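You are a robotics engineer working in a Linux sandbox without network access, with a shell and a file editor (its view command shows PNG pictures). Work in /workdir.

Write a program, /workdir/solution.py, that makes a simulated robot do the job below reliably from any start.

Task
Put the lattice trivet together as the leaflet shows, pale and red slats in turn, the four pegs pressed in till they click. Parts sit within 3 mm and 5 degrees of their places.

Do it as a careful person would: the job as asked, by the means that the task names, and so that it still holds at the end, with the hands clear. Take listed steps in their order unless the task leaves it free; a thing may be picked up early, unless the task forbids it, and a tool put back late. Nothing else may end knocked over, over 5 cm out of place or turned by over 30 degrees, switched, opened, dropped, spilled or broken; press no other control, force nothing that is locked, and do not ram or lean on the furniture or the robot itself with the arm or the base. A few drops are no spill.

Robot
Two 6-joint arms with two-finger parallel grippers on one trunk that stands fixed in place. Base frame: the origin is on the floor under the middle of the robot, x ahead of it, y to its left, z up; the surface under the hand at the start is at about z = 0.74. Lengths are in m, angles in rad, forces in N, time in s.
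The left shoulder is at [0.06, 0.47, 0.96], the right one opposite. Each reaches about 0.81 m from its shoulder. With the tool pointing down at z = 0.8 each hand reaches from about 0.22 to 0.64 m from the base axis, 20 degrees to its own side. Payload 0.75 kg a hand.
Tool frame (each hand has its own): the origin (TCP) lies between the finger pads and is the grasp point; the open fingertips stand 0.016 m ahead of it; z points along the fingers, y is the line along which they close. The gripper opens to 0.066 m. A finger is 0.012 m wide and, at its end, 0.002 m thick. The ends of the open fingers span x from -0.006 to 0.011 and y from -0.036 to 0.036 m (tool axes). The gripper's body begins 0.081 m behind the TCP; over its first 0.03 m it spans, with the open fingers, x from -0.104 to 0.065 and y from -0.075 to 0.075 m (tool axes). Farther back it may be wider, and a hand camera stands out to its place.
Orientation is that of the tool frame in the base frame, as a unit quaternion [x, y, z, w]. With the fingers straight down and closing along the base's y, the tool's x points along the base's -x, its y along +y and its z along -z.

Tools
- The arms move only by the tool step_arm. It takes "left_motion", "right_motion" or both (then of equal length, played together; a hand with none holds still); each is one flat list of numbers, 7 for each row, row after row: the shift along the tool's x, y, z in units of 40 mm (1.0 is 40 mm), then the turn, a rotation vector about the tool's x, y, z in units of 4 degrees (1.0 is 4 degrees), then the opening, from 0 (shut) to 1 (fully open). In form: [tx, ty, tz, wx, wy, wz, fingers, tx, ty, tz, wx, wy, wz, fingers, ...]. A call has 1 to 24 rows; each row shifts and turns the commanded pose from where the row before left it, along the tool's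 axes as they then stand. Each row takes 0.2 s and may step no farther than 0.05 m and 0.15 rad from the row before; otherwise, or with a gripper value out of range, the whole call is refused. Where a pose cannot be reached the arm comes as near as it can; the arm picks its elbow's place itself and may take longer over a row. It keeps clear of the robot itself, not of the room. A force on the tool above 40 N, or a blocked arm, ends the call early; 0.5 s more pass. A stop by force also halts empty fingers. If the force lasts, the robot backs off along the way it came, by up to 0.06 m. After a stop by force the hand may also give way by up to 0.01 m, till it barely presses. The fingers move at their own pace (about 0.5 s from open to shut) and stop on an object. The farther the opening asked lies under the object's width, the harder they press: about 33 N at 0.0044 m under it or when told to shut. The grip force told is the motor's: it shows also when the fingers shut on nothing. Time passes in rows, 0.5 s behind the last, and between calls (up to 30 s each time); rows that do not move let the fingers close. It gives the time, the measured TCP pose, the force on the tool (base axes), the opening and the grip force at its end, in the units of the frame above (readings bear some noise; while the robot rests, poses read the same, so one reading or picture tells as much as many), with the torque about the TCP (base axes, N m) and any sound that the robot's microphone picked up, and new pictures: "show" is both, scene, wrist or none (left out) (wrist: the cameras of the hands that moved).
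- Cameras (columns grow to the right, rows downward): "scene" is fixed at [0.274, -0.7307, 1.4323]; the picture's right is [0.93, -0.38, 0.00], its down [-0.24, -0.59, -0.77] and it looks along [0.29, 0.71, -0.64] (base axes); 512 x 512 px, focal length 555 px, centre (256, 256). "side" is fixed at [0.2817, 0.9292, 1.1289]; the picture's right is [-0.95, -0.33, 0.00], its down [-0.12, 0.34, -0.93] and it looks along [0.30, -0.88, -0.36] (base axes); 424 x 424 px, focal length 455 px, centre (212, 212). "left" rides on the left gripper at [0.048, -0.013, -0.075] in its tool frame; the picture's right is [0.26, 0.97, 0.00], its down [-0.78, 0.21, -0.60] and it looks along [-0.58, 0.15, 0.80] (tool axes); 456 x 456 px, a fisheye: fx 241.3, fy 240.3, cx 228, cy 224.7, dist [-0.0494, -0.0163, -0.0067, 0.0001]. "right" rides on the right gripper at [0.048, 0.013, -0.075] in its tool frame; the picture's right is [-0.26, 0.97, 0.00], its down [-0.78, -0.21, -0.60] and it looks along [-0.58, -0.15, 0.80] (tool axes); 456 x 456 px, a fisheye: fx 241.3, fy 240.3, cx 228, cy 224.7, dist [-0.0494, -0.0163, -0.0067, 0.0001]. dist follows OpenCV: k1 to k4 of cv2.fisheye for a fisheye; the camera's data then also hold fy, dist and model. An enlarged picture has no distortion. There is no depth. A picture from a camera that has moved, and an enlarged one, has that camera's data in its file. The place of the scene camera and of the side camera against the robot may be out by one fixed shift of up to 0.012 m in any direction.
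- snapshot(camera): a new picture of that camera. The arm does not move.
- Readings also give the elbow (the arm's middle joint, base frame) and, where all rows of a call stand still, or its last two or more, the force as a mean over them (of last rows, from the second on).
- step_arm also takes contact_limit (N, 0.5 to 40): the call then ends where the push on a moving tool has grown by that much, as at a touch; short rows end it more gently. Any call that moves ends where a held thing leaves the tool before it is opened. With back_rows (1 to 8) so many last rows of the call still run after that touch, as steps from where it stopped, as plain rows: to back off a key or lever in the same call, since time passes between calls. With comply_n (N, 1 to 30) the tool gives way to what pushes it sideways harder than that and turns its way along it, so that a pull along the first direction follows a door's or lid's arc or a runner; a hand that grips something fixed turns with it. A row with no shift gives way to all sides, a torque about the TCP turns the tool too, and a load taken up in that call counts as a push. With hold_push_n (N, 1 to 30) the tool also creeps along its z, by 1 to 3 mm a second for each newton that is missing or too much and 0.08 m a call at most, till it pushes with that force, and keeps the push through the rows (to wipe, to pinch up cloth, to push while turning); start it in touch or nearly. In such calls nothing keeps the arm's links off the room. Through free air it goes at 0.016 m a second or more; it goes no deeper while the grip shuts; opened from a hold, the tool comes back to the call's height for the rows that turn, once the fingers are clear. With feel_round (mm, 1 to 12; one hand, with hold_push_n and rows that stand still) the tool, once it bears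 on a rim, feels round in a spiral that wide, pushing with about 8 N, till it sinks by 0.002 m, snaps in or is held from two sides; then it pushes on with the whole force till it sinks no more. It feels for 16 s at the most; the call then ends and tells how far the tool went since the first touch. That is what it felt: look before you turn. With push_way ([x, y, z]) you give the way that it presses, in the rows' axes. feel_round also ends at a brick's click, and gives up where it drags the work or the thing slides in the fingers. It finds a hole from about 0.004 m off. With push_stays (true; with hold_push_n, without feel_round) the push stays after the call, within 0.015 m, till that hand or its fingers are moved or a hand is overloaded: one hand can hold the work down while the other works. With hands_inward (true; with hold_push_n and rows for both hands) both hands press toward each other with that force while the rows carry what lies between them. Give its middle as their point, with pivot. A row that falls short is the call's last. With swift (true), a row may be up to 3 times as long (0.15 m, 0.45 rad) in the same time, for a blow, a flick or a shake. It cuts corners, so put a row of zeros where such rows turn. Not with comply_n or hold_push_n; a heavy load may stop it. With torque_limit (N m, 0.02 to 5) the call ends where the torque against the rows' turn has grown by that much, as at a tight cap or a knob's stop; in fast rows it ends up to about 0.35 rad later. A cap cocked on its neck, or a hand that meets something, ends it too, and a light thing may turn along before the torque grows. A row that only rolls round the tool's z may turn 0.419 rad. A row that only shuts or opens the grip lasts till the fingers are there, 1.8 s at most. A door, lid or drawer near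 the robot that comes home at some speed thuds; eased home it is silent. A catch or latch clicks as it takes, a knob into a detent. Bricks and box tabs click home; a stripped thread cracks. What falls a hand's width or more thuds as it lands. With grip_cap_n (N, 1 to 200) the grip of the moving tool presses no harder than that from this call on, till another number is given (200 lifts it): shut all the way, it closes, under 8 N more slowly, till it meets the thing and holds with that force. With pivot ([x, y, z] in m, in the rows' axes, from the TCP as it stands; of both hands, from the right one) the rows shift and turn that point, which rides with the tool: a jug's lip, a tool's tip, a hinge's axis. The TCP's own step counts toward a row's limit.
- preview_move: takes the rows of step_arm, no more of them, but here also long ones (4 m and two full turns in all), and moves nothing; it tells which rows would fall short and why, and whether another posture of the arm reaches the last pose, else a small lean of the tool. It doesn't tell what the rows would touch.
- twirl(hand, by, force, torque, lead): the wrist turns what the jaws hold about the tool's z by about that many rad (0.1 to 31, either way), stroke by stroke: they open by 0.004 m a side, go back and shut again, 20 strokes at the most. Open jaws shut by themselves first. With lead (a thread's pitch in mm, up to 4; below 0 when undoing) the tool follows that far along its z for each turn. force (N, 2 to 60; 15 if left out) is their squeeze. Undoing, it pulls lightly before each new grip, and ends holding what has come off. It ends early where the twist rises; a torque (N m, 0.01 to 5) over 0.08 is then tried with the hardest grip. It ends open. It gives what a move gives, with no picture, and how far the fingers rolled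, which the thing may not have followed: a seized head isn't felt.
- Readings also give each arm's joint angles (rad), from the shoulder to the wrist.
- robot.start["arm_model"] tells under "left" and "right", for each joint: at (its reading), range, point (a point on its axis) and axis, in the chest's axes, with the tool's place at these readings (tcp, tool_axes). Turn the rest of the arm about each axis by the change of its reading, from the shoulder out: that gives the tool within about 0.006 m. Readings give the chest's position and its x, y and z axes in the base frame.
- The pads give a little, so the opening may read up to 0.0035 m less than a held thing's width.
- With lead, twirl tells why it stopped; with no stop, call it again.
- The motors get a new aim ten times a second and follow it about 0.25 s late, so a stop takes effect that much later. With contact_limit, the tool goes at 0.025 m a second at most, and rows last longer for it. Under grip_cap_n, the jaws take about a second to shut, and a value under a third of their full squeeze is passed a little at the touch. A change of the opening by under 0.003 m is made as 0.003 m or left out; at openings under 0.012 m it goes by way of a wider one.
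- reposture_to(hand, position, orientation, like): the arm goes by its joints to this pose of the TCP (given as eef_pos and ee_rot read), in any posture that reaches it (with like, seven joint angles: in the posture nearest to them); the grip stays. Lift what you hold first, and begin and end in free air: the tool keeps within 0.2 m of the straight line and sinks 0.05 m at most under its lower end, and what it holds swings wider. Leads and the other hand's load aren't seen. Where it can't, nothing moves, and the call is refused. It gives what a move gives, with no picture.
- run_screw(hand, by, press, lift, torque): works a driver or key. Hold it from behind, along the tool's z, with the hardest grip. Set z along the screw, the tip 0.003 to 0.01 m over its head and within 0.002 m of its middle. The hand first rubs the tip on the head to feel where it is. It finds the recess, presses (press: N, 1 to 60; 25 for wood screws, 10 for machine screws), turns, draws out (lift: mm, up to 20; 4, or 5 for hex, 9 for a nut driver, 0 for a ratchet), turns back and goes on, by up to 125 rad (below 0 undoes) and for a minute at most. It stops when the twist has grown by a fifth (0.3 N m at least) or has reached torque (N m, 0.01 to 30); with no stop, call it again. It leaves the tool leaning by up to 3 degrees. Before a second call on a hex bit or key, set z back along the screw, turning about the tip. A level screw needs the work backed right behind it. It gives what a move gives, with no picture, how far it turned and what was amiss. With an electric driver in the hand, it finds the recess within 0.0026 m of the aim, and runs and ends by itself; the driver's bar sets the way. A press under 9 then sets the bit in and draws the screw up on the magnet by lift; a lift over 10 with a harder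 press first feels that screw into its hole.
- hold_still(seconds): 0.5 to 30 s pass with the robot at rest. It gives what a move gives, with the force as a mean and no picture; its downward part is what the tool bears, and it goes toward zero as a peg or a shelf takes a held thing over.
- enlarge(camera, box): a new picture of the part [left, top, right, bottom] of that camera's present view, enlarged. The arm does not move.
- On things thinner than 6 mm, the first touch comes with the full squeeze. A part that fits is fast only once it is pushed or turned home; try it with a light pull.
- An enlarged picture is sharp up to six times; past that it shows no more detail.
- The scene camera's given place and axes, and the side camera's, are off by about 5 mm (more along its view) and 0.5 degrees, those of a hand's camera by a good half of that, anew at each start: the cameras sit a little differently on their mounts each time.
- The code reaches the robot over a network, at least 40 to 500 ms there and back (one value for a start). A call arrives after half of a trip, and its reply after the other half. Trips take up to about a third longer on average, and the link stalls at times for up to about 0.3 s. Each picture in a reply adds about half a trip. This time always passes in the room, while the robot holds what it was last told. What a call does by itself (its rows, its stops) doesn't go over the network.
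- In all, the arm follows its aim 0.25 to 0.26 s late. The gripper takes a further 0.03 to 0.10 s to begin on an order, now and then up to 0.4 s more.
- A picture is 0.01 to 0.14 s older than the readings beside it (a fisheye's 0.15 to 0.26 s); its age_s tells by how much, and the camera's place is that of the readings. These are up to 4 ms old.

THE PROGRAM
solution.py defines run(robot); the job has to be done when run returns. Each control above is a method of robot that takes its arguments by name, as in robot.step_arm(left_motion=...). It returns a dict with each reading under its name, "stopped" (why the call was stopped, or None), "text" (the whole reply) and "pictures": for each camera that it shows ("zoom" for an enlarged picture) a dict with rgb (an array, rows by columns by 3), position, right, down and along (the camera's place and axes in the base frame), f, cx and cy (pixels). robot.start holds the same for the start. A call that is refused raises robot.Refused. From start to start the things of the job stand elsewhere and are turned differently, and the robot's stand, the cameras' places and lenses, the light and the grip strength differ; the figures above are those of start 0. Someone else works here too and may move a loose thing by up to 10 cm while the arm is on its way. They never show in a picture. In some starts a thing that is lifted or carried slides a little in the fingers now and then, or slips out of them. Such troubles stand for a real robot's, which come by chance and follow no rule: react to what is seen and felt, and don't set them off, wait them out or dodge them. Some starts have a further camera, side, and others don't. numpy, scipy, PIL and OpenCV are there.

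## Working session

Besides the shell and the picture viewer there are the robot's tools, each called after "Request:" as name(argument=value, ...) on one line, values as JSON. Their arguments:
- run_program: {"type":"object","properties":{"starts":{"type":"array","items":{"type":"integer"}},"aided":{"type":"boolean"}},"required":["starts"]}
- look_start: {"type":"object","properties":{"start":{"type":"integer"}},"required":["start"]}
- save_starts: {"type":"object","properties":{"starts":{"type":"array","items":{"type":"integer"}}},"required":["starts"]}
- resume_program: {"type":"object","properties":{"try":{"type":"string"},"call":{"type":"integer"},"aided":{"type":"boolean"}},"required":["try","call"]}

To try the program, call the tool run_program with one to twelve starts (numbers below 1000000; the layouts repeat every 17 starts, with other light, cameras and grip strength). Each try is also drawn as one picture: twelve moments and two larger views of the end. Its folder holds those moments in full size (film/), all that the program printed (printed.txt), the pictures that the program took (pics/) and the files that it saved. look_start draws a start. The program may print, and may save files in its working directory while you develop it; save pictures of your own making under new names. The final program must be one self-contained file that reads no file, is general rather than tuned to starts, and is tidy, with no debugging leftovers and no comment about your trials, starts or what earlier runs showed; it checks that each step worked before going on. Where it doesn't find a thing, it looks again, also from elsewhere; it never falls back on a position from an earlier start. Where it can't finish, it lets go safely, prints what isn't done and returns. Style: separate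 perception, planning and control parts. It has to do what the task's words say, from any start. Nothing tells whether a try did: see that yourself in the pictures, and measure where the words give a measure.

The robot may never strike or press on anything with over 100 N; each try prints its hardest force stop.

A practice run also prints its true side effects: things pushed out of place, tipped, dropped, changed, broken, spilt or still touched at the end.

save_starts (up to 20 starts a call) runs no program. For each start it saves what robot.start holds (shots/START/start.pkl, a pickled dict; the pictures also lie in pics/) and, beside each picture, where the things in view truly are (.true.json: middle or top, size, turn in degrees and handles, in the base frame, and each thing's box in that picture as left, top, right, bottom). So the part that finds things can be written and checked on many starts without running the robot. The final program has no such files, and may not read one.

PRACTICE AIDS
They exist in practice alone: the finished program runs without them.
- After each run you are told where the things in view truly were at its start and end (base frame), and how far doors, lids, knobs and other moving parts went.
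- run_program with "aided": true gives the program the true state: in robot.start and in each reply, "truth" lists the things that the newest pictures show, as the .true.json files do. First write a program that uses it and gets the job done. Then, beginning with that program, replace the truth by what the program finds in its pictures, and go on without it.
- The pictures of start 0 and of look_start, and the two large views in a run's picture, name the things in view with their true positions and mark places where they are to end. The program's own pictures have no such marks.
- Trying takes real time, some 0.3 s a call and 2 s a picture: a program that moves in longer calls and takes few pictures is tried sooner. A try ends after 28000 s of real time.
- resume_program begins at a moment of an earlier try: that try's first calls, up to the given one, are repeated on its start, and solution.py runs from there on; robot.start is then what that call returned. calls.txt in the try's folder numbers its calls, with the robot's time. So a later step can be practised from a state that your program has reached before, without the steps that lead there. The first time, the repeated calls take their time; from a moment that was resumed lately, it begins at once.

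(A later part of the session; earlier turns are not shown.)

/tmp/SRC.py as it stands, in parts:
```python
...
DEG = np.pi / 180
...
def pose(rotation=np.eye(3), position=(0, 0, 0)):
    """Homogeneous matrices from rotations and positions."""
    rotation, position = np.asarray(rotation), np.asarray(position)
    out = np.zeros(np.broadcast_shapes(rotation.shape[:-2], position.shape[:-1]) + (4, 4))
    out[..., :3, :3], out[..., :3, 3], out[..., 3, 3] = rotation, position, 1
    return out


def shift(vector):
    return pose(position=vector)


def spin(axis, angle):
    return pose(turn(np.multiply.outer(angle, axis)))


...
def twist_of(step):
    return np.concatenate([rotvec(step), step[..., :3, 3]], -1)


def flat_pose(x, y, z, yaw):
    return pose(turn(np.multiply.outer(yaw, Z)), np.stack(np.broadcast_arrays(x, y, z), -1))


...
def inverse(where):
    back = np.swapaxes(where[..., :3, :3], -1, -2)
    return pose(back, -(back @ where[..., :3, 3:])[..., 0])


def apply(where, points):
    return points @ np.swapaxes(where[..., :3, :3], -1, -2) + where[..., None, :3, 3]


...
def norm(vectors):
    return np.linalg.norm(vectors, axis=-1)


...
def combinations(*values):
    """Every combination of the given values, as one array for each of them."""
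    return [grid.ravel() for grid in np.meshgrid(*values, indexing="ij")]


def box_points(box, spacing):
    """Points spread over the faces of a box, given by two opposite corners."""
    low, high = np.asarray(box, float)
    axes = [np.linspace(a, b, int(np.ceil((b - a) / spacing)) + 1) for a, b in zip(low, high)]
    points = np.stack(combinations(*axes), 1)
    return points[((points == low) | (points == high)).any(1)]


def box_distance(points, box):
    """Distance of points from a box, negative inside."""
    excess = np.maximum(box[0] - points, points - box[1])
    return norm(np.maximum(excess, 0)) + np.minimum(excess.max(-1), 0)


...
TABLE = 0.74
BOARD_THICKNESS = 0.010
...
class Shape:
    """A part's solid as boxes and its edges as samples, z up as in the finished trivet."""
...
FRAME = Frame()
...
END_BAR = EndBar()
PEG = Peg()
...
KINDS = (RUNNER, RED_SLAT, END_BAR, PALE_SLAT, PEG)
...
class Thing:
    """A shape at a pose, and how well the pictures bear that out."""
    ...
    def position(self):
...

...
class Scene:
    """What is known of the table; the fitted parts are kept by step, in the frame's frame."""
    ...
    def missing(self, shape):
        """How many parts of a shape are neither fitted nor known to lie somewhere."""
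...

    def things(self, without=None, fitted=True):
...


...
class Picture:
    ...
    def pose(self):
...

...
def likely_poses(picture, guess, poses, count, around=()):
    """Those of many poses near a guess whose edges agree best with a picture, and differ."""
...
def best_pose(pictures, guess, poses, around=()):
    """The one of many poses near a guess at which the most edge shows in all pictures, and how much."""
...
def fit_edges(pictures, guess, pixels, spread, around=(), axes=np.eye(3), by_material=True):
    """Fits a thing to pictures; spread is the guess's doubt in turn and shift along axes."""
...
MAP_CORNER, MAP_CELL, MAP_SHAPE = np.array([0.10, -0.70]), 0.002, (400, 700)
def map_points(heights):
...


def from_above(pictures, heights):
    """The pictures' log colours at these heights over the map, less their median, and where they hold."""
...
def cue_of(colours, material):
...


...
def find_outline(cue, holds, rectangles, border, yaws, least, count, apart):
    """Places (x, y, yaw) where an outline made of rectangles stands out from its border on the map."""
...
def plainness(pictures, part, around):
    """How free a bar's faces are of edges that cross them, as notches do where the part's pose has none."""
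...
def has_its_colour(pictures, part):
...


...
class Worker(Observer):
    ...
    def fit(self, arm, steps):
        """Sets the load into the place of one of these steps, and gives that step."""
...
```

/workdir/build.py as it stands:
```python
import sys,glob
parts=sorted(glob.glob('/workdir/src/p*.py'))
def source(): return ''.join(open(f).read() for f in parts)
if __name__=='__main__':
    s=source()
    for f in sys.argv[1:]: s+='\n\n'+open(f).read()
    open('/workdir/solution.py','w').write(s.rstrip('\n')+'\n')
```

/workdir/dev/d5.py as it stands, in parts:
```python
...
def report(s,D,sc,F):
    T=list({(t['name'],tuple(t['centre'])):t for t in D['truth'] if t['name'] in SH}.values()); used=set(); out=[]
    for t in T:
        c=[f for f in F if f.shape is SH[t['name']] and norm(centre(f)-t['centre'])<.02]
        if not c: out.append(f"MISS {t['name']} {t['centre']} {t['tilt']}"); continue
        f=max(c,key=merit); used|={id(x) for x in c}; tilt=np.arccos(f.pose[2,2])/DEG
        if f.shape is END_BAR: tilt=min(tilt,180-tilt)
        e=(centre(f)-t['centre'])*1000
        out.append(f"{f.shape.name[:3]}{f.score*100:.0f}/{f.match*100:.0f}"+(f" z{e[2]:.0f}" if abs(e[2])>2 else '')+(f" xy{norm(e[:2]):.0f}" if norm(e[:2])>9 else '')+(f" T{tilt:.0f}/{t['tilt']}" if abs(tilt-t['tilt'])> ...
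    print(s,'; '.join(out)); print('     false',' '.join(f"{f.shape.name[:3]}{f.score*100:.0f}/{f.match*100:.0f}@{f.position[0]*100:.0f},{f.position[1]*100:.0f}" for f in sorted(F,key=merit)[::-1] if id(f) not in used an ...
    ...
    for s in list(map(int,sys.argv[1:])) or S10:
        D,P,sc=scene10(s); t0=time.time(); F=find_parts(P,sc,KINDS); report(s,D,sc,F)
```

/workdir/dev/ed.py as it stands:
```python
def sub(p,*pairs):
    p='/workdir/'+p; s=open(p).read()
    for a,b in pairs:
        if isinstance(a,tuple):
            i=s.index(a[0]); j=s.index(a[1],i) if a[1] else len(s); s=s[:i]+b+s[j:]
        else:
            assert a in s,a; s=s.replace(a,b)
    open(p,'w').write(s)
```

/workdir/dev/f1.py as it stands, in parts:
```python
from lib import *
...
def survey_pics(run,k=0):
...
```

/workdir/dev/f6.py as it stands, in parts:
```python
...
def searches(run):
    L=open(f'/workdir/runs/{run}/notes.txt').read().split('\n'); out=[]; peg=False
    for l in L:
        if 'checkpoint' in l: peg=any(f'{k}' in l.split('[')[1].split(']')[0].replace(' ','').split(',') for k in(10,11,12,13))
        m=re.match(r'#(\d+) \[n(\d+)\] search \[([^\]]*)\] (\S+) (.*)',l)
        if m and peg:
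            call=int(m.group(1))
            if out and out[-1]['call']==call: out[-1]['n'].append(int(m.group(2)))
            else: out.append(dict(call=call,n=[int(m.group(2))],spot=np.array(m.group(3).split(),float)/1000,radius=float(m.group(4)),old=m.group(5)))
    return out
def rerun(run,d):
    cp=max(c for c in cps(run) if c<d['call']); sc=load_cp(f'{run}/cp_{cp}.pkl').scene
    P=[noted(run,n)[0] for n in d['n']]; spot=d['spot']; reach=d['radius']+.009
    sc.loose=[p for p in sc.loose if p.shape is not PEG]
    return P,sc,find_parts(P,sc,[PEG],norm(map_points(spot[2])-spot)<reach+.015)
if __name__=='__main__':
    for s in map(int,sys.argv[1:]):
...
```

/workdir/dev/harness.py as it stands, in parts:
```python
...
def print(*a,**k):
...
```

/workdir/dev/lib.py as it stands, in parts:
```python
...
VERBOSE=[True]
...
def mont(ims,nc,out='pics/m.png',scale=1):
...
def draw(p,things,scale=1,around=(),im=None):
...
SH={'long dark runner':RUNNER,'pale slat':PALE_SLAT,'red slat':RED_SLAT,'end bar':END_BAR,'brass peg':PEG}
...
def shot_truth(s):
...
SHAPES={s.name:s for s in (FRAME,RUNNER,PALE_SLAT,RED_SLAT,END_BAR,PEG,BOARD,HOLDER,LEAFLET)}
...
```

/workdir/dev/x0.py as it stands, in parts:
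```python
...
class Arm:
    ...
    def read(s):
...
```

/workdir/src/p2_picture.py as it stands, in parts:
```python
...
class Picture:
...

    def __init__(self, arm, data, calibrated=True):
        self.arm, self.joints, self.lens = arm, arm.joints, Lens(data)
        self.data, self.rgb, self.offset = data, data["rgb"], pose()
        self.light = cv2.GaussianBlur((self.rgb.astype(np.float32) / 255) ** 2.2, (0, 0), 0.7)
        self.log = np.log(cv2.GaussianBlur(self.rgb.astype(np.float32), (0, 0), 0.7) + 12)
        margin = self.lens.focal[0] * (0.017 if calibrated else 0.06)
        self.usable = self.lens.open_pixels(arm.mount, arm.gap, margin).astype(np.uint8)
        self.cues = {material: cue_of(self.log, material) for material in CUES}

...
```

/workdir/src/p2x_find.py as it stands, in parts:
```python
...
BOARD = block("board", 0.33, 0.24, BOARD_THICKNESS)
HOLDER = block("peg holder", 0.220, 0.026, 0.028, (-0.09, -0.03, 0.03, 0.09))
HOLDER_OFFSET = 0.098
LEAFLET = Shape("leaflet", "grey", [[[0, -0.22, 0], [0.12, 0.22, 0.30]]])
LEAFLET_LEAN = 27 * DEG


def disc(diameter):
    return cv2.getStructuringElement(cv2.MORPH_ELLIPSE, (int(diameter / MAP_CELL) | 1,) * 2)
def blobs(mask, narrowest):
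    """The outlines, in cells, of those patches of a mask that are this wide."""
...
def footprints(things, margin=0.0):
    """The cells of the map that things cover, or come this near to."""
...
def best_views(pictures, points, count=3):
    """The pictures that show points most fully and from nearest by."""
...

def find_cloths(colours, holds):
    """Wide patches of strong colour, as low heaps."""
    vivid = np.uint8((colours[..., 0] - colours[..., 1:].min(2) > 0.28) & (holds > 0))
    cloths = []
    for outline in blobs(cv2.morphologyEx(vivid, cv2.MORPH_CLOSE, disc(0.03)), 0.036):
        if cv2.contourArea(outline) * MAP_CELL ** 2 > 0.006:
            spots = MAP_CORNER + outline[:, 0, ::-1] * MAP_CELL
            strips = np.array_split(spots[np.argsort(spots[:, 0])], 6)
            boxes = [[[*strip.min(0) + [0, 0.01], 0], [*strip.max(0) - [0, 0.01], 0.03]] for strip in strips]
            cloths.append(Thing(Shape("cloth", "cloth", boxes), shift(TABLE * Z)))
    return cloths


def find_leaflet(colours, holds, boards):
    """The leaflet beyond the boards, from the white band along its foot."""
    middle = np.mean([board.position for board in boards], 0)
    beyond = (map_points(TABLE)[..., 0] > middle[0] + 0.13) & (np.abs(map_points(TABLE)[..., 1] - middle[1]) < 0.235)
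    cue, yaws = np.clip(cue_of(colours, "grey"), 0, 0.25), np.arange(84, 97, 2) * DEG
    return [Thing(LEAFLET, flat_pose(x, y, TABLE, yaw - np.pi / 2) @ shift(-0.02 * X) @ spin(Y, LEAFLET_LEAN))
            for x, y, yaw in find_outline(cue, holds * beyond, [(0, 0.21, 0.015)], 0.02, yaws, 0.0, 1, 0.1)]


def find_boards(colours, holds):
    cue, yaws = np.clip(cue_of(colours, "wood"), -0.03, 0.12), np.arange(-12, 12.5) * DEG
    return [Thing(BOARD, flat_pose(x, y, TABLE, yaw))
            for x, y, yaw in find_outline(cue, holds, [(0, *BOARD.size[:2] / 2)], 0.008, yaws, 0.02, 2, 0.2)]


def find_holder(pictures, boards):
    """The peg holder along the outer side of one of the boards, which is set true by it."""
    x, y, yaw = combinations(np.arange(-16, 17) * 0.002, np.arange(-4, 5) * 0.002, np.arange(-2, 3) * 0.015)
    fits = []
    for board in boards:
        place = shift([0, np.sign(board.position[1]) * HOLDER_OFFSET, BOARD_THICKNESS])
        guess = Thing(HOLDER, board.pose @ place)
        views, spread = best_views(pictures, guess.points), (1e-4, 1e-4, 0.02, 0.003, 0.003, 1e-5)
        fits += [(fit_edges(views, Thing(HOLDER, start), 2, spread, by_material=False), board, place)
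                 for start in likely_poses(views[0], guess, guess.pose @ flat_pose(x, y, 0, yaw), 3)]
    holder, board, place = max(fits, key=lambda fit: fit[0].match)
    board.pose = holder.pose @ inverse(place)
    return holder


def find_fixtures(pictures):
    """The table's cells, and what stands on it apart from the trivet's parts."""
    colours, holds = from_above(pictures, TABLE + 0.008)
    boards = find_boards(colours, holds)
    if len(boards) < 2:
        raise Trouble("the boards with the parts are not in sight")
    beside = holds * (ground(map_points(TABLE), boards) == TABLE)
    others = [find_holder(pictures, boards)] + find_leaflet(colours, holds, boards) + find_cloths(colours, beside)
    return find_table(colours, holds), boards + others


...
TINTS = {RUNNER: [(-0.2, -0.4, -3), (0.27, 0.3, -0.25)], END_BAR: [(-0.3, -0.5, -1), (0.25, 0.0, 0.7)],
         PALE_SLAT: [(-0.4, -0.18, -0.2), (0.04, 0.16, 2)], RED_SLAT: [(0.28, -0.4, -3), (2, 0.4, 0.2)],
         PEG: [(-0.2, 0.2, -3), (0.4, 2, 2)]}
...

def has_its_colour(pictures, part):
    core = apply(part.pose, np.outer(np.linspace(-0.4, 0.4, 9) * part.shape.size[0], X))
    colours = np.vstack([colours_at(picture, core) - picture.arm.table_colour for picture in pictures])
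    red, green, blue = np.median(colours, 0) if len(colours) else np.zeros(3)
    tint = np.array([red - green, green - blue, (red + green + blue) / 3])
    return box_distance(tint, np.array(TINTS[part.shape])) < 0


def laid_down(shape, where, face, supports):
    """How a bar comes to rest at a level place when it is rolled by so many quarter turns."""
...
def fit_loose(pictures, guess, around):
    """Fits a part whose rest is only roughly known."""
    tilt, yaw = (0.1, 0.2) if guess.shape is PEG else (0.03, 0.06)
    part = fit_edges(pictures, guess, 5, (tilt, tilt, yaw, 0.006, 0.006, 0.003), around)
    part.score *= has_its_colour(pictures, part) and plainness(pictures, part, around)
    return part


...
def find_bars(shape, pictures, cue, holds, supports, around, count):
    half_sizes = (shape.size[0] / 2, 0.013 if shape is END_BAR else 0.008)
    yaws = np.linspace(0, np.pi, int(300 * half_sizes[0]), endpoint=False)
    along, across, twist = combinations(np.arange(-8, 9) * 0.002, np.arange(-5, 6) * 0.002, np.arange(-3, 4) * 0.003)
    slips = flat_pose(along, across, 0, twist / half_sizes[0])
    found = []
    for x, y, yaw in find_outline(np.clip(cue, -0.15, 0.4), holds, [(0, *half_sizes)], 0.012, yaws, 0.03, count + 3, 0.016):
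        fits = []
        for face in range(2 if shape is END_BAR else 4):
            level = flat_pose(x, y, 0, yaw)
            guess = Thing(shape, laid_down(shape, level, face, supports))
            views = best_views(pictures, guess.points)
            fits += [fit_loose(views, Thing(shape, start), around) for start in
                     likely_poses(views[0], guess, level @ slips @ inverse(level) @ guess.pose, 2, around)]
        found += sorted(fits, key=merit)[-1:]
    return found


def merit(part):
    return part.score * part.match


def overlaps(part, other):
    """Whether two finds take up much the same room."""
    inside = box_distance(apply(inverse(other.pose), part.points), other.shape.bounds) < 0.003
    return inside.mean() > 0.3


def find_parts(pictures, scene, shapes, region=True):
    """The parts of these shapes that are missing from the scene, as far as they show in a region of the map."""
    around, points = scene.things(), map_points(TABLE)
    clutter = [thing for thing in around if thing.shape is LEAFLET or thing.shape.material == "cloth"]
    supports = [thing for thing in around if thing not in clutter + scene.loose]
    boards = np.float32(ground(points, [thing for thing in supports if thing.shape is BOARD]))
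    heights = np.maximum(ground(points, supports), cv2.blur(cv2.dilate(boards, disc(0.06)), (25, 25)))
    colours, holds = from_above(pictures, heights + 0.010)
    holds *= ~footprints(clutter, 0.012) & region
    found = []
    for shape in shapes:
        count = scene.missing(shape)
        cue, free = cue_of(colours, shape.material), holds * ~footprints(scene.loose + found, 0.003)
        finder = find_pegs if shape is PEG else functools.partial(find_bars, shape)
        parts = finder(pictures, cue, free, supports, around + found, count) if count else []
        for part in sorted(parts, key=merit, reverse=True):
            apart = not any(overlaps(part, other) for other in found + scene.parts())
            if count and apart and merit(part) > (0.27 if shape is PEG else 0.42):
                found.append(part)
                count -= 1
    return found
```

View /workdir/pics/m.png

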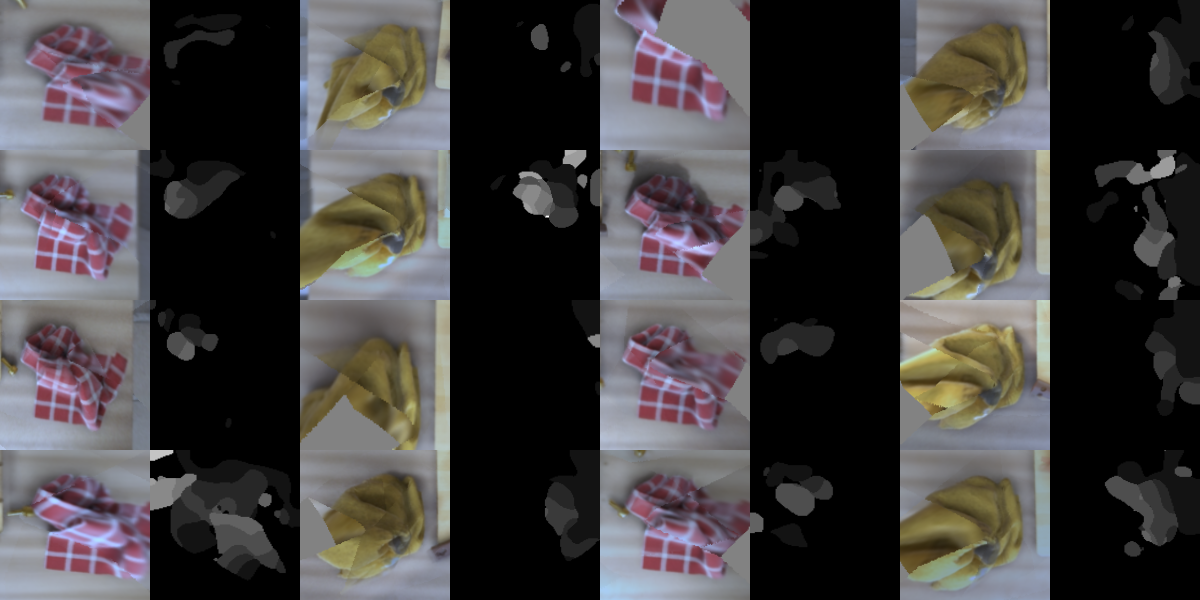

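```bash
cd /workdir/dev; python3 - <<'E'
from ed import sub
sub('src/p2x_find.py',
(('def find_cloths','def find_leaflet'),'''def find_cloths(colours, holds):
    """Wide patches of strong colour, as heaps that rise towards their middle and reach into what is unseen."""
    vivid = cv2.morphologyEx(np.uint8((colours[..., 0] - colours[..., 1:].min(2) > 0.28) & (holds > 0)),
                             cv2.MORPH_CLOSE, disc(0.03))
    cloths = []
    for outline in blobs(vivid, 0.036):
        if cv2.contourArea(outline) * MAP_CELL ** 2 > 0.004:
            patch = cv2.fillPoly(np.zeros(MAP_SHAPE, np.uint8), [outline], 1)
            patch |= cv2.dilate(patch, disc(0.06)) & np.uint8(~colours.any(2))
            cv2.fillConvexPoly(patch, cv2.convexHull(cv2.findNonZero(patch)), 1)
            inward, boxes = cv2.distanceTransform(patch, cv2.DIST_L2, 5) * MAP_CELL, []
            for inset, height in CLOTH_LAYERS:
                spots = MAP_CORNER + np.argwhere(inward > inset) * MAP_CELL
                strips = np.array_split(spots, 5) if len(spots) > 50 else []
                boxes += [[[*strip.min(0), 0], [*strip.max(0), height]] for strip in strips]
            cloths.append(Thing(Shape("cloth", "cloth", boxes), shift(TABLE * Z)))
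    return cloths


'''),
('LEAFLET_LEAN = 27 * DEG\n','LEAFLET_LEAN = 27 * DEG\nCLOTH_LAYERS = ((0.008, 0.03), (0.03, 0.06), (0.055, 0.09))\nLEVEL_SPREAD = (1e-4, 1e-4, 0.02, 0.004, 0.004, 1e-5)\n'),
(('def find_boards','def find_holder'),'''def find_boards(pictures, colours, holds):
    cue, yaws = np.clip(cue_of(colours, "wood"), -0.03, 0.12), np.arange(-18, 19, 1.5) * DEG
    x, y, yaw = combinations(np.arange(-10, 11) * 0.003, np.arange(-10, 11) * 0.003, np.arange(-3, 4) * 0.012)
    slips, boards = flat_pose(x, y, 0, yaw), []
    for x, y, yaw in find_outline(cue, holds, [(0, *BOARD.size[:2] / 2)], 0.008, yaws, 0.02, 2, 0.2):
        guess = Thing(BOARD, flat_pose(x, y, TABLE, yaw))
        views = best_views(pictures, guess.points, 4)
        start = Thing(BOARD, best_pose(views, guess, guess.pose @ slips)[1])
        boards.append(fit_edges(views, start, 4, LEVEL_SPREAD, by_material=False))
    return boards


'''),
('''        views, spread = best_views(pictures, guess.points), (1e-4, 1e-4, 0.02, 0.003, 0.003, 1e-5)
        fits += [(fit_edges(views, Thing(HOLDER, start), 2, spread, by_material=False), board, place)
                 for start in likely_poses(views[0], guess, guess.pose @ flat_pose(x, y, 0, yaw), 3)]
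    holder, board, place = max(fits, key=lambda fit: fit[0].match)
    board.pose = holder.pose @ inverse(place)
    return holder
''','''        views = best_views(pictures, guess.points)
        fits += [fit_edges(views, Thing(HOLDER, start), 2, LEVEL_SPREAD, by_material=False)
                 for start in likely_poses(views[0], guess, guess.pose @ flat_pose(x, y, 0, yaw), 3)]
    return max(fits, key=lambda fit: fit.match)
'''),
('one of the boards, which is set true by it.','one of the boards.'),
('''        place = shift([0, np.sign(board.position[1]) * HOLDER_OFFSET, BOARD_THICKNESS])
        guess = Thing(HOLDER, board.pose @ place)
''','''        guess = Thing(HOLDER, board.pose @ shift([0, np.sign(board.position[1]) * HOLDER_OFFSET, BOARD_THICKNESS]))
'''),
('boards = find_boards(colours, holds)','boards = find_boards(pictures, colours, holds)'),
(('    found = []\n    for shape in shapes:\n        count',None),'''    found, hunches = [], []
    for shape in shapes:
        count = scene.missing(shape)
        cue, free = cue_of(colours, shape.material), holds * ~footprints(scene.loose + found, 0.003)
        finder = find_pegs if shape is PEG else functools.partial(find_bars, shape)
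        parts = finder(pictures, cue, free, supports, around + found, count) if count else []
        for part in sorted(parts, key=lambda part: -credit(part, scene)):
            if not any(overlaps(part, other) for other in found + scene.parts()):
                sure = count > 0 and merit(part) > (0.27 if shape is PEG else 0.42)
                (found if sure else hunches).append(part)
                count -= sure
    return found, [hunch for hunch in hunches if not any(overlaps(hunch, part) for part in found)]


'''),
('def overlaps(part, other):','''def credit(part, scene):
    """How likely a find is real; parts seldom stray far from the boards, pegs from their holder."""
    homes = [thing for thing in scene.fixtures if thing.shape is (HOLDER if part.shape is PEG else BOARD)]
    away = min(box_distance(apply(inverse(home.pose), part.position[None]), home.shape.bounds)[0] for home in homes)
    return (merit(part) + 0.2 * part.match) * (1 - 0.4 * np.clip(away / 0.15 - 1, 0, 1))


def overlaps(part, other):'''),
('as far as they show in a region of the map."""','as far as they show in a region of the map.\n\n    Gives those that are sure, and hunches that would need a closer look.\n    """'),
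)
E
cat > f2.py <<'E'
from f1 import *
VERBOSE[0]=False
S39=[1,2,3,4,5,6,8,9,10,11,13,14]
def centre(f): return f.position-(.0125*f.pose[:3,2] if f.shape is PEG else 0)
def truths(s): return [t for t in shot_truth(s%17) if t['name'] in SH]
def report(s,F,H=(),sc=None):
    T=truths(s); used=set(); out=[]
    for t in T:
        c=[f for f in F if f.shape is SH[t['name']] and norm(centre(f)-t['centre'])<.024]
        if not c:
            HH=sorted([h for h in H if h.shape is SH[t['name']]],key=lambda h:-credit(h,sc)); r=[(i,round(float(merit(h)),2),round(float(h.match),2)) for i,h in enumerate(HH) if norm(centre(h)-t['centre'])<.04]
            out.append(f"MISS {t['name']} {t['centre']} {t['tilt']} hunch {r}"); continue
        f=max(c,key=merit); used|={id(x) for x in c}; tilt=np.arccos(f.pose[2,2])/DEG
        if f.shape is END_BAR: tilt=min(tilt,180-tilt)
        e=(centre(f)-t['centre'])*1000
        out.append(f"{f.shape.name[:3]}{merit(f)*100:.0f}"+(f" z{e[2]:.0f}" if abs(e[2])>3 else '')+(f" T{tilt:.0f}/{t['tilt']}" if abs(tilt-t['tilt'])>6 else ''))
    fa=' '.join(f"{f.shape.name[:3]}{merit(f)*100:.0f}@{f.position[0]*100:.0f},{f.position[1]*100:.0f}" for f in sorted(F,key=merit)[::-1] if id(f) not in used)
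    print(s,'; '.join(out),'  FALSE '+fa if fa else '',flush=True)
def scene39(s,k=0,run='039'):
    run=f'{run}_start{s}'; P=survey_pics(run,k); sc=Scene(); sc.table,sc.fixtures=find_fixtures(survey_pics(run,0) if k else P)
    L=[l for l in open(f'/workdir/runs/{run}/notes.txt') if 'calibrated' in l][0]
    x,y,z,yaw=map(float,re.findall(r'-?\d+\.?\d*',L.split(']')[-2]+' '+L.split(']')[-1]))
    sc.frame=Thing(FRAME,flat_pose(x/1000,y/1000,z/1000,yaw*DEG)); return P,sc
def top(P,sc):
    c,h=from_above(P,TABLE+0.012)
    im=np.clip(np.exp(c)*130*h[...,None],0,255).astype(np.uint8).copy()
    for t in sc.things():
        for b in (t.shape.boxes if t.shape.material=='cloth' else [None]):
            pts=t.points if b is None else apply(t.pose,box_points(b,1))
            cc=(pts[:,1::-1]-MAP_CORNER[::-1])/MAP_CELL
            cv2.polylines(im,[cv2.convexHull(np.round(cc).astype(np.int32))],True,(0,255,255))
    return im[::-1,::-1][:300]
if __name__=='__main__':
    for s in list(map(int,sys.argv[1:])) or S39:
        P,sc=scene39(s); t0=time.time(); F,H=find_parts(P,sc,KINDS); report(s,F,H,sc); sc.loose=F
        Image.fromarray(top(P,sc)).save(f'/tmp/top{s}.png')
        b,h=max(sc.fixtures[:2],key=lambda b:b.position[1]),sc.fixtures[2]
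        print('    boards',[round(float(x.match),2) for x in sc.fixtures[:3]],twist_of(inverse(b.pose)@h.pose)[[3,4,2]]*1000,len(sc.fixtures),f'{time.time()-t0:.0f}s',flush=True)
E
sed -i 's/return P,sc,find_parts(P,sc,\[PEG\],norm(map_points(spot\[2\])-spot)<reach+.015)/return P,sc,find_parts(P,sc,[PEG],norm(map_points(spot[2])-spot)<reach+.015)[0]/' f6.py
python3 f2.py 1 2 3 4 5 6 > /tmp/f2a.txt 2>&1 & python3 f2.py 8 9 10 11 13 14 > /tmp/f2b.txt 2>&1; wait; cat /tmp/f2a.txt /tmp/f2b.txt
python3 - <<'E'
from lib import *
mont([np.array(Image.open(f'/tmp/top{s}.png')) for s in (1,2,4,5,6,8)],2)
E
```

```text
1 run62; run64; run58; pal56; red69; pal69; red71; pal48; MISS end bar [0.55, 0.339, 0.756] 0 hunch [(3, 0.0, 0.38)]; end75; peg54; peg51; peg43; peg76 
    boards [0.57, 0.49, 0.68] [-0.56 98.96  1.71] 6 36s
2 run72; run67; run60; pal67; red53; pal67; red66; pal49; end65; MISS end bar [0.7, -0.281, 0.756] 7 hunch [(0, 0.23, 0.54)]; peg51; peg63; peg60; peg34 
    boards [0.5, 0.53, 0.64] [-0.41 98.16  2.64] 6 36s
3 run53; run71; run65; pal62 T8/15; red52; pal60; red76; pal54; end67; end55; peg69; peg64; peg41; peg35 T72/79 
    boards [0.51, 0.57, 0.67] [-0.31 98.17  6.11] 6 38s
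4 run42; run64; run58; pal70; red66; pal75; red58; pal76; end70; end44; peg28 z-3 T88/99; peg48; peg71; peg46 
    boards [0.5, 0.43, 0.72] [-1.39 98.22 -1.4 ] 6 38s
5 run65; run66; run69; pal73; red74; pal70; red56; MISS pale slat [0.406, -0.234, 0.763] 0 hunch [(0, 0.39, 0.57)]; end61; MISS end bar [0.722, -0.342, 0.755] 6 hunch [(0, 0.42, 0.69)]; peg36; peg53; peg47; peg46 z4 T95/82 
    boards [0.56, 0.5, 0.55] [-0.61 97.74 -3.35] 6 37s
6 MISS long dark runner [0.484, 0.158, 0.746] 90 hunch [(0, 0.23, 0.46)]; run70; run63; pal55; red76; pal83; red76; pal77; end74; MISS end bar [0.718, -0.346, 0.755] 11 hunch []; peg43; peg68; peg67; peg42 
    boards [0.62, 0.57, 0.68] [-0.06 98.59 -1.17] 6 35s
8 run71; run66; run55; pal62; red69; pal75; red46; pal52; end65; end55; peg39 z7 T109/78; peg44; peg43; peg50 z-4 
    boards [0.49, 0.39, 0.74] [-0.14 98.56  2.26] 6 36s
9 run70; run74; run66; pal61; red76; pal80; red68; pal70; end66; end60; peg41; peg57; peg43 z12 T178/78; peg46 
    boards [0.65, 0.52, 0.62] [-0.69 97.92  0.64] 6 35s
10 run48 z4; run48; run45 z3; pal52; red64; pal58; red64; MISS pale slat [0.552, -0.187, 0.763] 0 hunch []; end42; end69; peg61; peg46 T91/79; peg29 z7 T176/79; peg29 
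    boards [0.43, 0.5, 0.55] [ -1.28 101.63   4.86] 6 40s
11 run61; run64; run64; pal48; red69; pal80; red64; pal64; end61; end79; peg40; peg61; peg31 z11 T177/78; peg47 
    boards [0.7, 0.5, 0.76] [-1.01 98.21  3.79] 6 35s
13 run58; run62; run58; pal70; red58; pal64; red62; pal71; end60; end66; peg38 z-3 T66/76; peg49; peg44; peg59 
    boards [0.63, 0.37, 0.66] [-1.32 99.17 -3.03] 6 39s
14 run63; run65; run63; pal65; red72; pal80; red66; pal77; end70; end59; peg44; peg80; peg49; peg56 
    boards [0.58, 0.52, 0.68] [-0.53 98.91  4.08] 6 34s
```

View /workdir/pics/m.png

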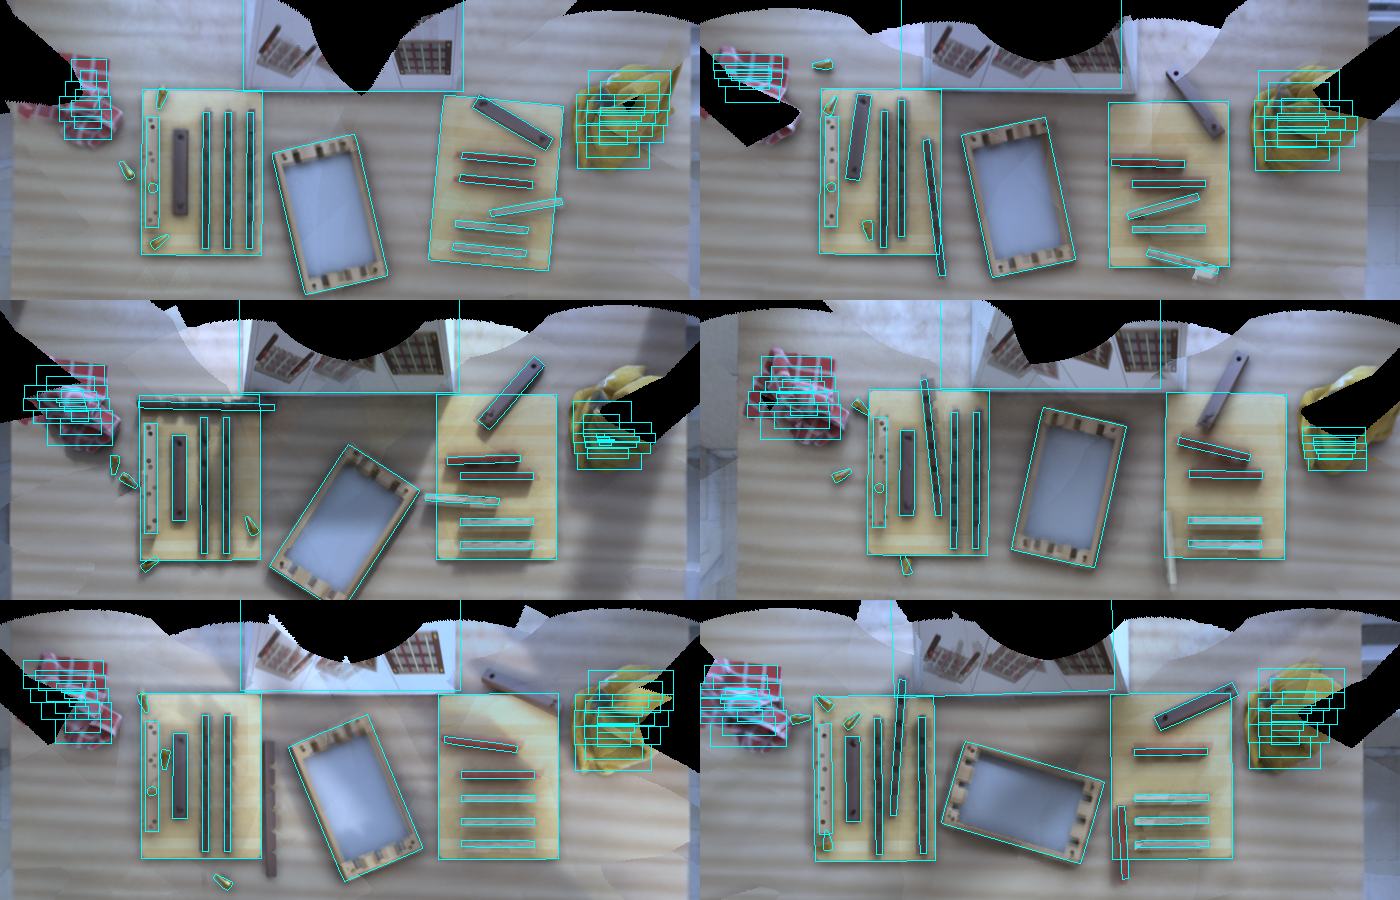

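```bash
cd /workdir/dev; cat f3.py; cat > /tmp/q.py <<'E'
import sys; sys.path.insert(0,'/workdir/dev')
from f2 import *
import lib
s,name,x,y=int(sys.argv[1]),sys.argv[2],float(sys.argv[3]),float(sys.argv[4]); shape=SHAPES[name]
P,sc=scene39(s); old=lib.find_outline; oldf=lib.fit_loose; ims=[]
def spy(cue,holds,*a):
    r=old(cue,holds,*a); print('outline',np.round(r,3)); ims.append(np.clip((cue+.15)*400*holds,0,255)[::-1,::-1][:300]); return r
def spyf(V,g,ar):
    f=oldf(V,g,ar)
    if norm(f.position[:2]-(x,y))<.04:
        print((g.position*1000).round(),(f.position*1000).round(),int(np.arccos(f.pose[2,2])/DEG),round(f.score,2),round(f.match,2),has_its_colour(V,f),round(plainness(V,f,ar),2),len(V))
        if len(ims)<2: ims.append(np.hstack([cv2.resize(draw(p,[f],1),(300,300)) for p in V])[:,:700])
    return f
lib.find_outline=spy; lib.fit_loose=spyf
find_parts(P,sc,[shape]); mont(ims,2,out=f'pics/q{s}.png')
E
python3 /tmp/q.py 1 'end bar' .55 .339 > /tmp/a.txt & python3 /tmp/q.py 6 'end bar' .718 -.346; wait; cat /tmp/a.txt;  python3 /tmp/q.py 10 'pale slat' .552 -.187
python3 - <<'E'
from lib import *
mont([np.array(Image.open(f'/workdir/pics/q{s}.png')) for s in (1,6,10)],1)
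E
```

```text
from f2 import *
s=int(sys.argv[1]); shape={'e':END_BAR,'p':PALE_SLAT,'g':PEG,'r':RUNNER,'d':RED_SLAT}[sys.argv[2]]; spot=np.array(list(map(float,sys.argv[3:5])))
P,sc=scene39(s); sc.loose=find_parts(P,sc,[k for k in (RUNNER,RED_SLAT) if k is not shape])
_fl=fit_loose; ims=[]
def fit_loose(pictures,guess,around):
    part=_fl(pictures,guess,around)
    if norm(part.position[:2]-spot)<.04:
        raw=fit_edges(pictures, guess, 5, (.03, .03, .06, 0.006, 0.006, 0.003), around)
        core = apply(part.pose, np.outer(np.linspace(-0.4, 0.4, 9) * part.shape.size[0], X))
        colours = np.vstack([colours_at(picture, core) - picture.arm.table_colour for picture in pictures]); r,g,b=np.median(colours,0)
        print(guess.position*1000,round(yaw_of(guess.pose)/DEG),'->',part.position*1000,round(np.arccos(part.pose[2,2])/DEG),'score',round(raw.score,2),round(part.score,2),'match',round(part.match,2),'tint',np.array([r-g,g-b,(r+g+b)/3]),len(pictures))
        ims.append((merit(raw),[ (p,part) for p in pictures]))
    return part
import lib; lib.fit_loose=fit_loose
_fo=find_outline
def fo(*a):
    r=_fo(*a); print('outline',np.array(r)); return r
lib.find_outline=fo
F=find_parts(P,sc,[shape]); report(s,F)
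if ims:
    out=[]
    for p,part in max(ims,key=lambda x:x[0])[1]:
        im=draw(p,[part],4); u,v=(p.pixels(part.position[None])[0]*4).astype(int); u=np.clip(u,250,1570); v=np.clip(v,250,1570); out.append(im[v-250:v+250,u-250:u+250])
    mont(out,3)
outline [[ 0.55  0.34  0.  ]
 [ 0.54 -0.29  1.63]
 [ 0.48  0.29  0.  ]
 [ 0.58  0.29  0.  ]
 [ 0.61 -0.25  1.38]]
outline [[ 0.55  0.34  0.  ]
 [ 0.53 -0.29  1.51]
 [ 0.58 -0.3   1.51]
 [ 0.65 -0.33  1.  ]
 [ 0.49  0.29  0.  ]]
[554. 336. 756.] [554. 337. 754.] 0 0.0 0.73 False 1.0 3
[554. 332. 756.] [554. 337. 754.] 0 0.0 0.73 False 1.0 3
[550. 326. 764.] [554. 332. 768.] 85 0.0 0.39 False 0.9 3
[552. 334. 764.] [554. 332. 768.] 85 0.0 0.38 False 0.89 3
outline [[ 0.39 -0.24  1.2 ]
 [ 0.49 -0.33  1.5 ]
 [ 0.49 -0.3   1.5 ]
 [ 0.58  0.4   0.  ]
 [ 0.54  0.4   0.  ]
 [ 0.49  0.4   0.  ]]
```

View /workdir/pics/m.png

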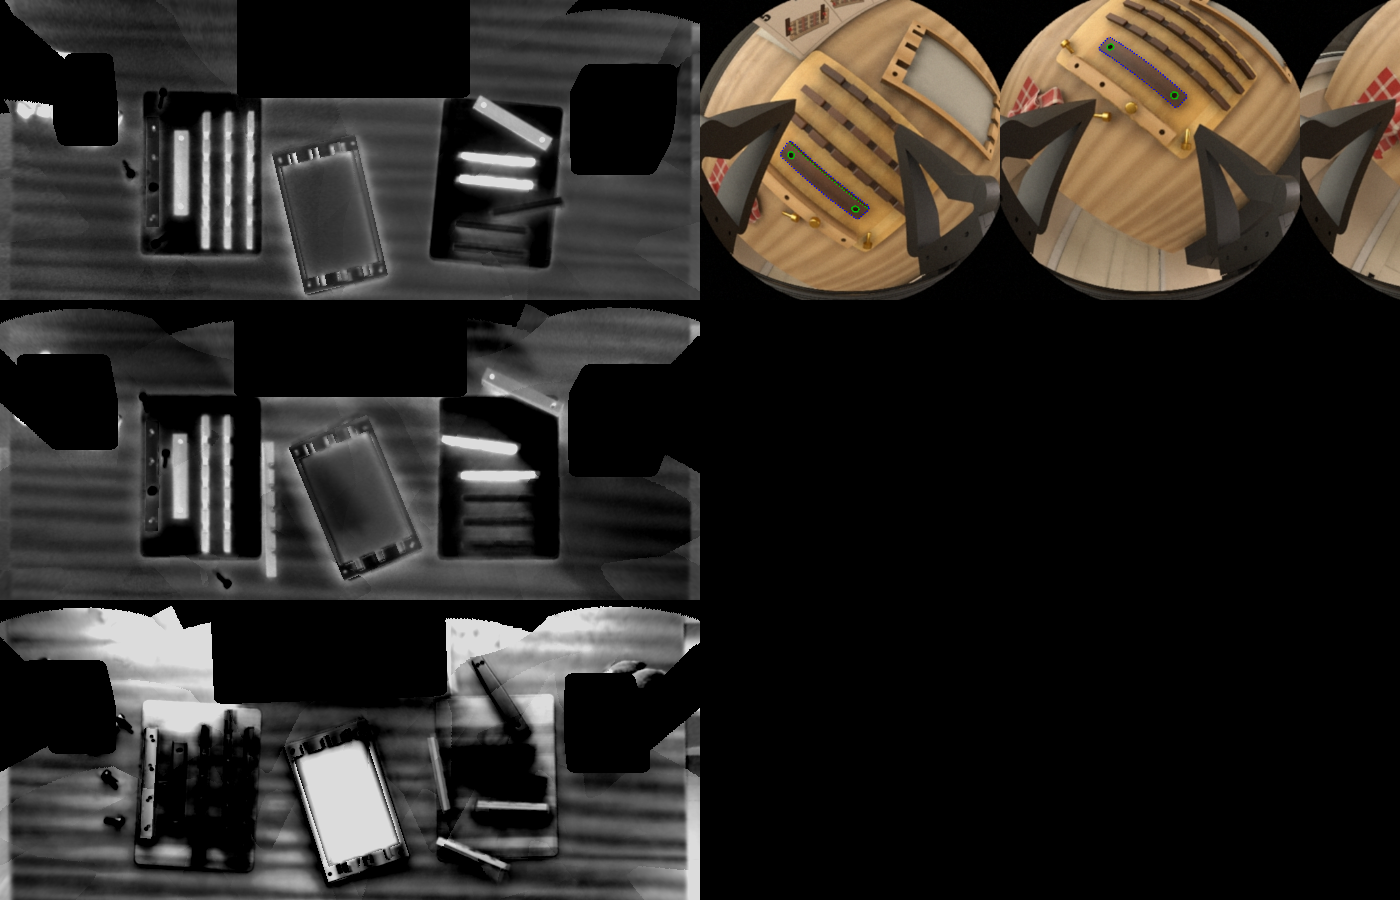

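```bash
cd /workdir/dev; python3 - <<'E'
from ed import sub
sub('src/p2x_find.py',
('def has_its_colour(pictures, part):\n','def colour_match(pictures, part):\n    """How well a part has its own colour, from 0 to 1."""\n'),
('    return box_distance(tint, np.array(TINTS[part.shape])) < 0\n','    return np.exp(-(max(box_distance(tint, np.array(TINTS[part.shape])), 0) / 0.07) ** 2)\n'),
('part.score *= has_its_colour(pictures, part) and plainness(pictures, part, around)','part.score *= colour_match(pictures, part) * plainness(pictures, part, around)'),
(('    found = []\n    for x, y, yaw in find_outline(np.clip(cue, -0.15','def merit'),'''    found = []
    for x, y, yaw in find_outline(np.clip(cue, -0.15, 0.4), holds, [(0, *half_sizes)], 0.012, yaws, 0.03, 30, 0.016):
        level, fits = flat_pose(x, y, 0, yaw), []
        offsets = [np.abs(apply(inverse(level), part.position[None])[0, :2]) for part in found]
        if sum(2 if merit(part) > 0.5 else 1 for part, offset in zip(found, offsets) if (offset < half_sizes).all()) > 1:
            continue
        for face in range(2 if shape is END_BAR else 4):
            guess = Thing(shape, laid_down(shape, level, face, supports))
            views = best_views(pictures, guess.points)
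            fits += [fit_loose(views, Thing(shape, start), around) for start in
                     likely_poses(views[0], guess, level @ slips @ inverse(level) @ guess.pose, 2, around)]
        found += sorted(fits, key=merit)[-1:]
        if len(found) > count + 5 or sum(merit(part) > 0.55 for part in found) >= count:
            break
    return found


'''),
(('def find_leaflet','def find_boards'),'''def find_leaflet(colours, holds, boards):
    """The leaflet beyond the boards, from the white band along its foot."""
    middle, points = np.mean([board.position for board in boards], 0), map_points(TABLE)
    beyond = (points[..., 0] > middle[0] + 0.11) & (np.abs(points[..., 1] - middle[1]) < 0.235)
    cue, yaws = np.clip(cue_of(colours, "grey"), 0, 0.25), np.arange(84, 97, 2) * DEG
    feet = find_outline(cue, holds * beyond, [(0, 0.21, 0.015)], 0.02, yaws, 0.0, 1, 0.1)
    return [Thing(LEAFLET, flat_pose(x, middle[1], TABLE, yaw - np.pi / 2) @ shift(-0.02 * X) @ spin(Y, LEAFLET_LEAN))
            for x, _, yaw in feet]


'''),
('[[[0, -0.22, 0], [0.12, 0.22, 0.30]]]','[[[0, -0.23, 0], [0.12, 0.23, 0.30]]]'),
)
E
sed -i 's/has_its_colour/colour_match/' /tmp/q.py
python3 - <<'E'
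import re
s=open('/workdir/dev/d5.py').read()
s=s.replace('F=find_parts(P,sc,KINDS); report(s,D,sc,F)','F,H=find_parts(P,sc,KINDS); report(s,D,sc,F)')
open('/workdir/dev/d5.py','w').write(s)
E
python3 f2.py 1 2 3 4 5 6 > /tmp/f2a.txt 2>&1 & python3 f2.py 8 9 10 11 13 14 > /tmp/f2b.txt 2>&1; wait; cat /tmp/f2a.txt /tmp/f2b.txt | grep -v boards; grep -o " [0-9]*s$" /tmp/f2a.txt | tr '\n' ' '
python3 d5.py 0 7 > /tmp/a.txt & python3 d5.py 15 16; wait; cat /tmp/a.txt
python3 - <<'E'
from lib import *
mont([np.array(Image.open(f'/tmp/top{s}.png'))[:150,150:550] for s in (1,2,3,4,5,6,8,9,10,11,13,14)],3)
E
```

```text
1 run62; run64; run58; pal56; red69; pal69; red71; pal48; end56; end75; peg54; peg51; peg43; peg76 
2 run72; run67; run60; pal67; red53; pal67; red66; pal49; end65; MISS end bar [0.7, -0.281, 0.756] 7 hunch [(0, 0.23, 0.54)]; peg51; peg63; peg60; peg34 
3 run53; run71; run65; pal62 T8/15; red52; pal60; red76; pal54; end67; end55; peg69; peg64; peg41; peg35 T72/79 
4 run42; run64; run58; pal70; red66; pal75; red58; pal76; end70; end44; peg28 z-3 T88/99; peg48; peg71; peg46 
5 run65; run66; run69; pal73; red74; pal70; red56; MISS pale slat [0.406, -0.234, 0.763] 0 hunch [(0, 0.39, 0.57)]; end61; MISS end bar [0.722, -0.342, 0.755] 6 hunch [(0, 0.42, 0.69)]; peg56; peg53; peg47; peg46 z4 T95/82 
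6 MISS long dark runner [0.484, 0.158, 0.746] 90 hunch [(0, 0.23, 0.46)]; run70; run63; pal55; red76; pal83; red76; pal77; end74; end54; peg43; peg68; peg67; peg42 
8 run71; run68; run55; pal62; red69; pal75; red46; pal52; end65; end55; peg39 z7 T109/78; peg44; peg43; peg50 z-4 
9 run70; run74; run66; pal61; red76; pal80; red68; pal70; end66; end60; peg41; peg57; peg43 z12 T178/78; peg46 
10 run48 z4; run48; run45 z3; pal52; red64; pal58; red64; pal70; end42; end69; peg61; peg46 T91/79; peg29 z7 T176/79; peg29 
11 run61; run64; run64; pal48; red69; pal80; red64; pal64; end61; end79; peg40; peg61; peg31 z11 T177/78; peg47 
13 run58; run62; run58; pal70; red58; pal64; red62; pal71; end60; end66; peg38 z-3 T66/76; peg49; peg44; peg59 
14 run63; run65; run63; pal65; red72; pal80; red66; pal77; end70; end59; peg44; peg80; peg49; peg56 
 33s  41s  45s  36s  36s  45s 15 run96/78; run92/72; run83/69; pal95/72; red78/78; pal89/78; red91/81; pal83/74; end89/65; end95/88; peg59/68; peg74/63 z-4; peg42/68 z-2; peg68/61 T89/85
     false 
16 run88/66; run92/64; run77/67; pal78/67; red89/70; pal88/79; red89/72; pal65/71; end92/65; end86/80; peg75/76 T66/62; peg72/74; peg83/81; peg61/73
     false 
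0 run94/71; run88/65; run92/69; pal87/77; red94/77; MISS pale slat [0.727, -0.32, 0.746] 90; MISS red slat [0.61, -0.308, 0.763] 0; pal86/78; end90/67 z-3; end90/81; peg90/79; peg76/65 z-3; peg67/58 z2 xy11 T83/78; MISS brass peg [0.676, 0.434, 0.747] 78
     false 
7 run91/67; run96/68; run97/79; pal88/80; red95/80; MISS pale slat [0.378, -0.28, 0.763] 0; red80/72; pal86/82; end93/74; end96/85; peg78/70; peg78/71; peg76/65 z-2; peg60/68
     false 
```

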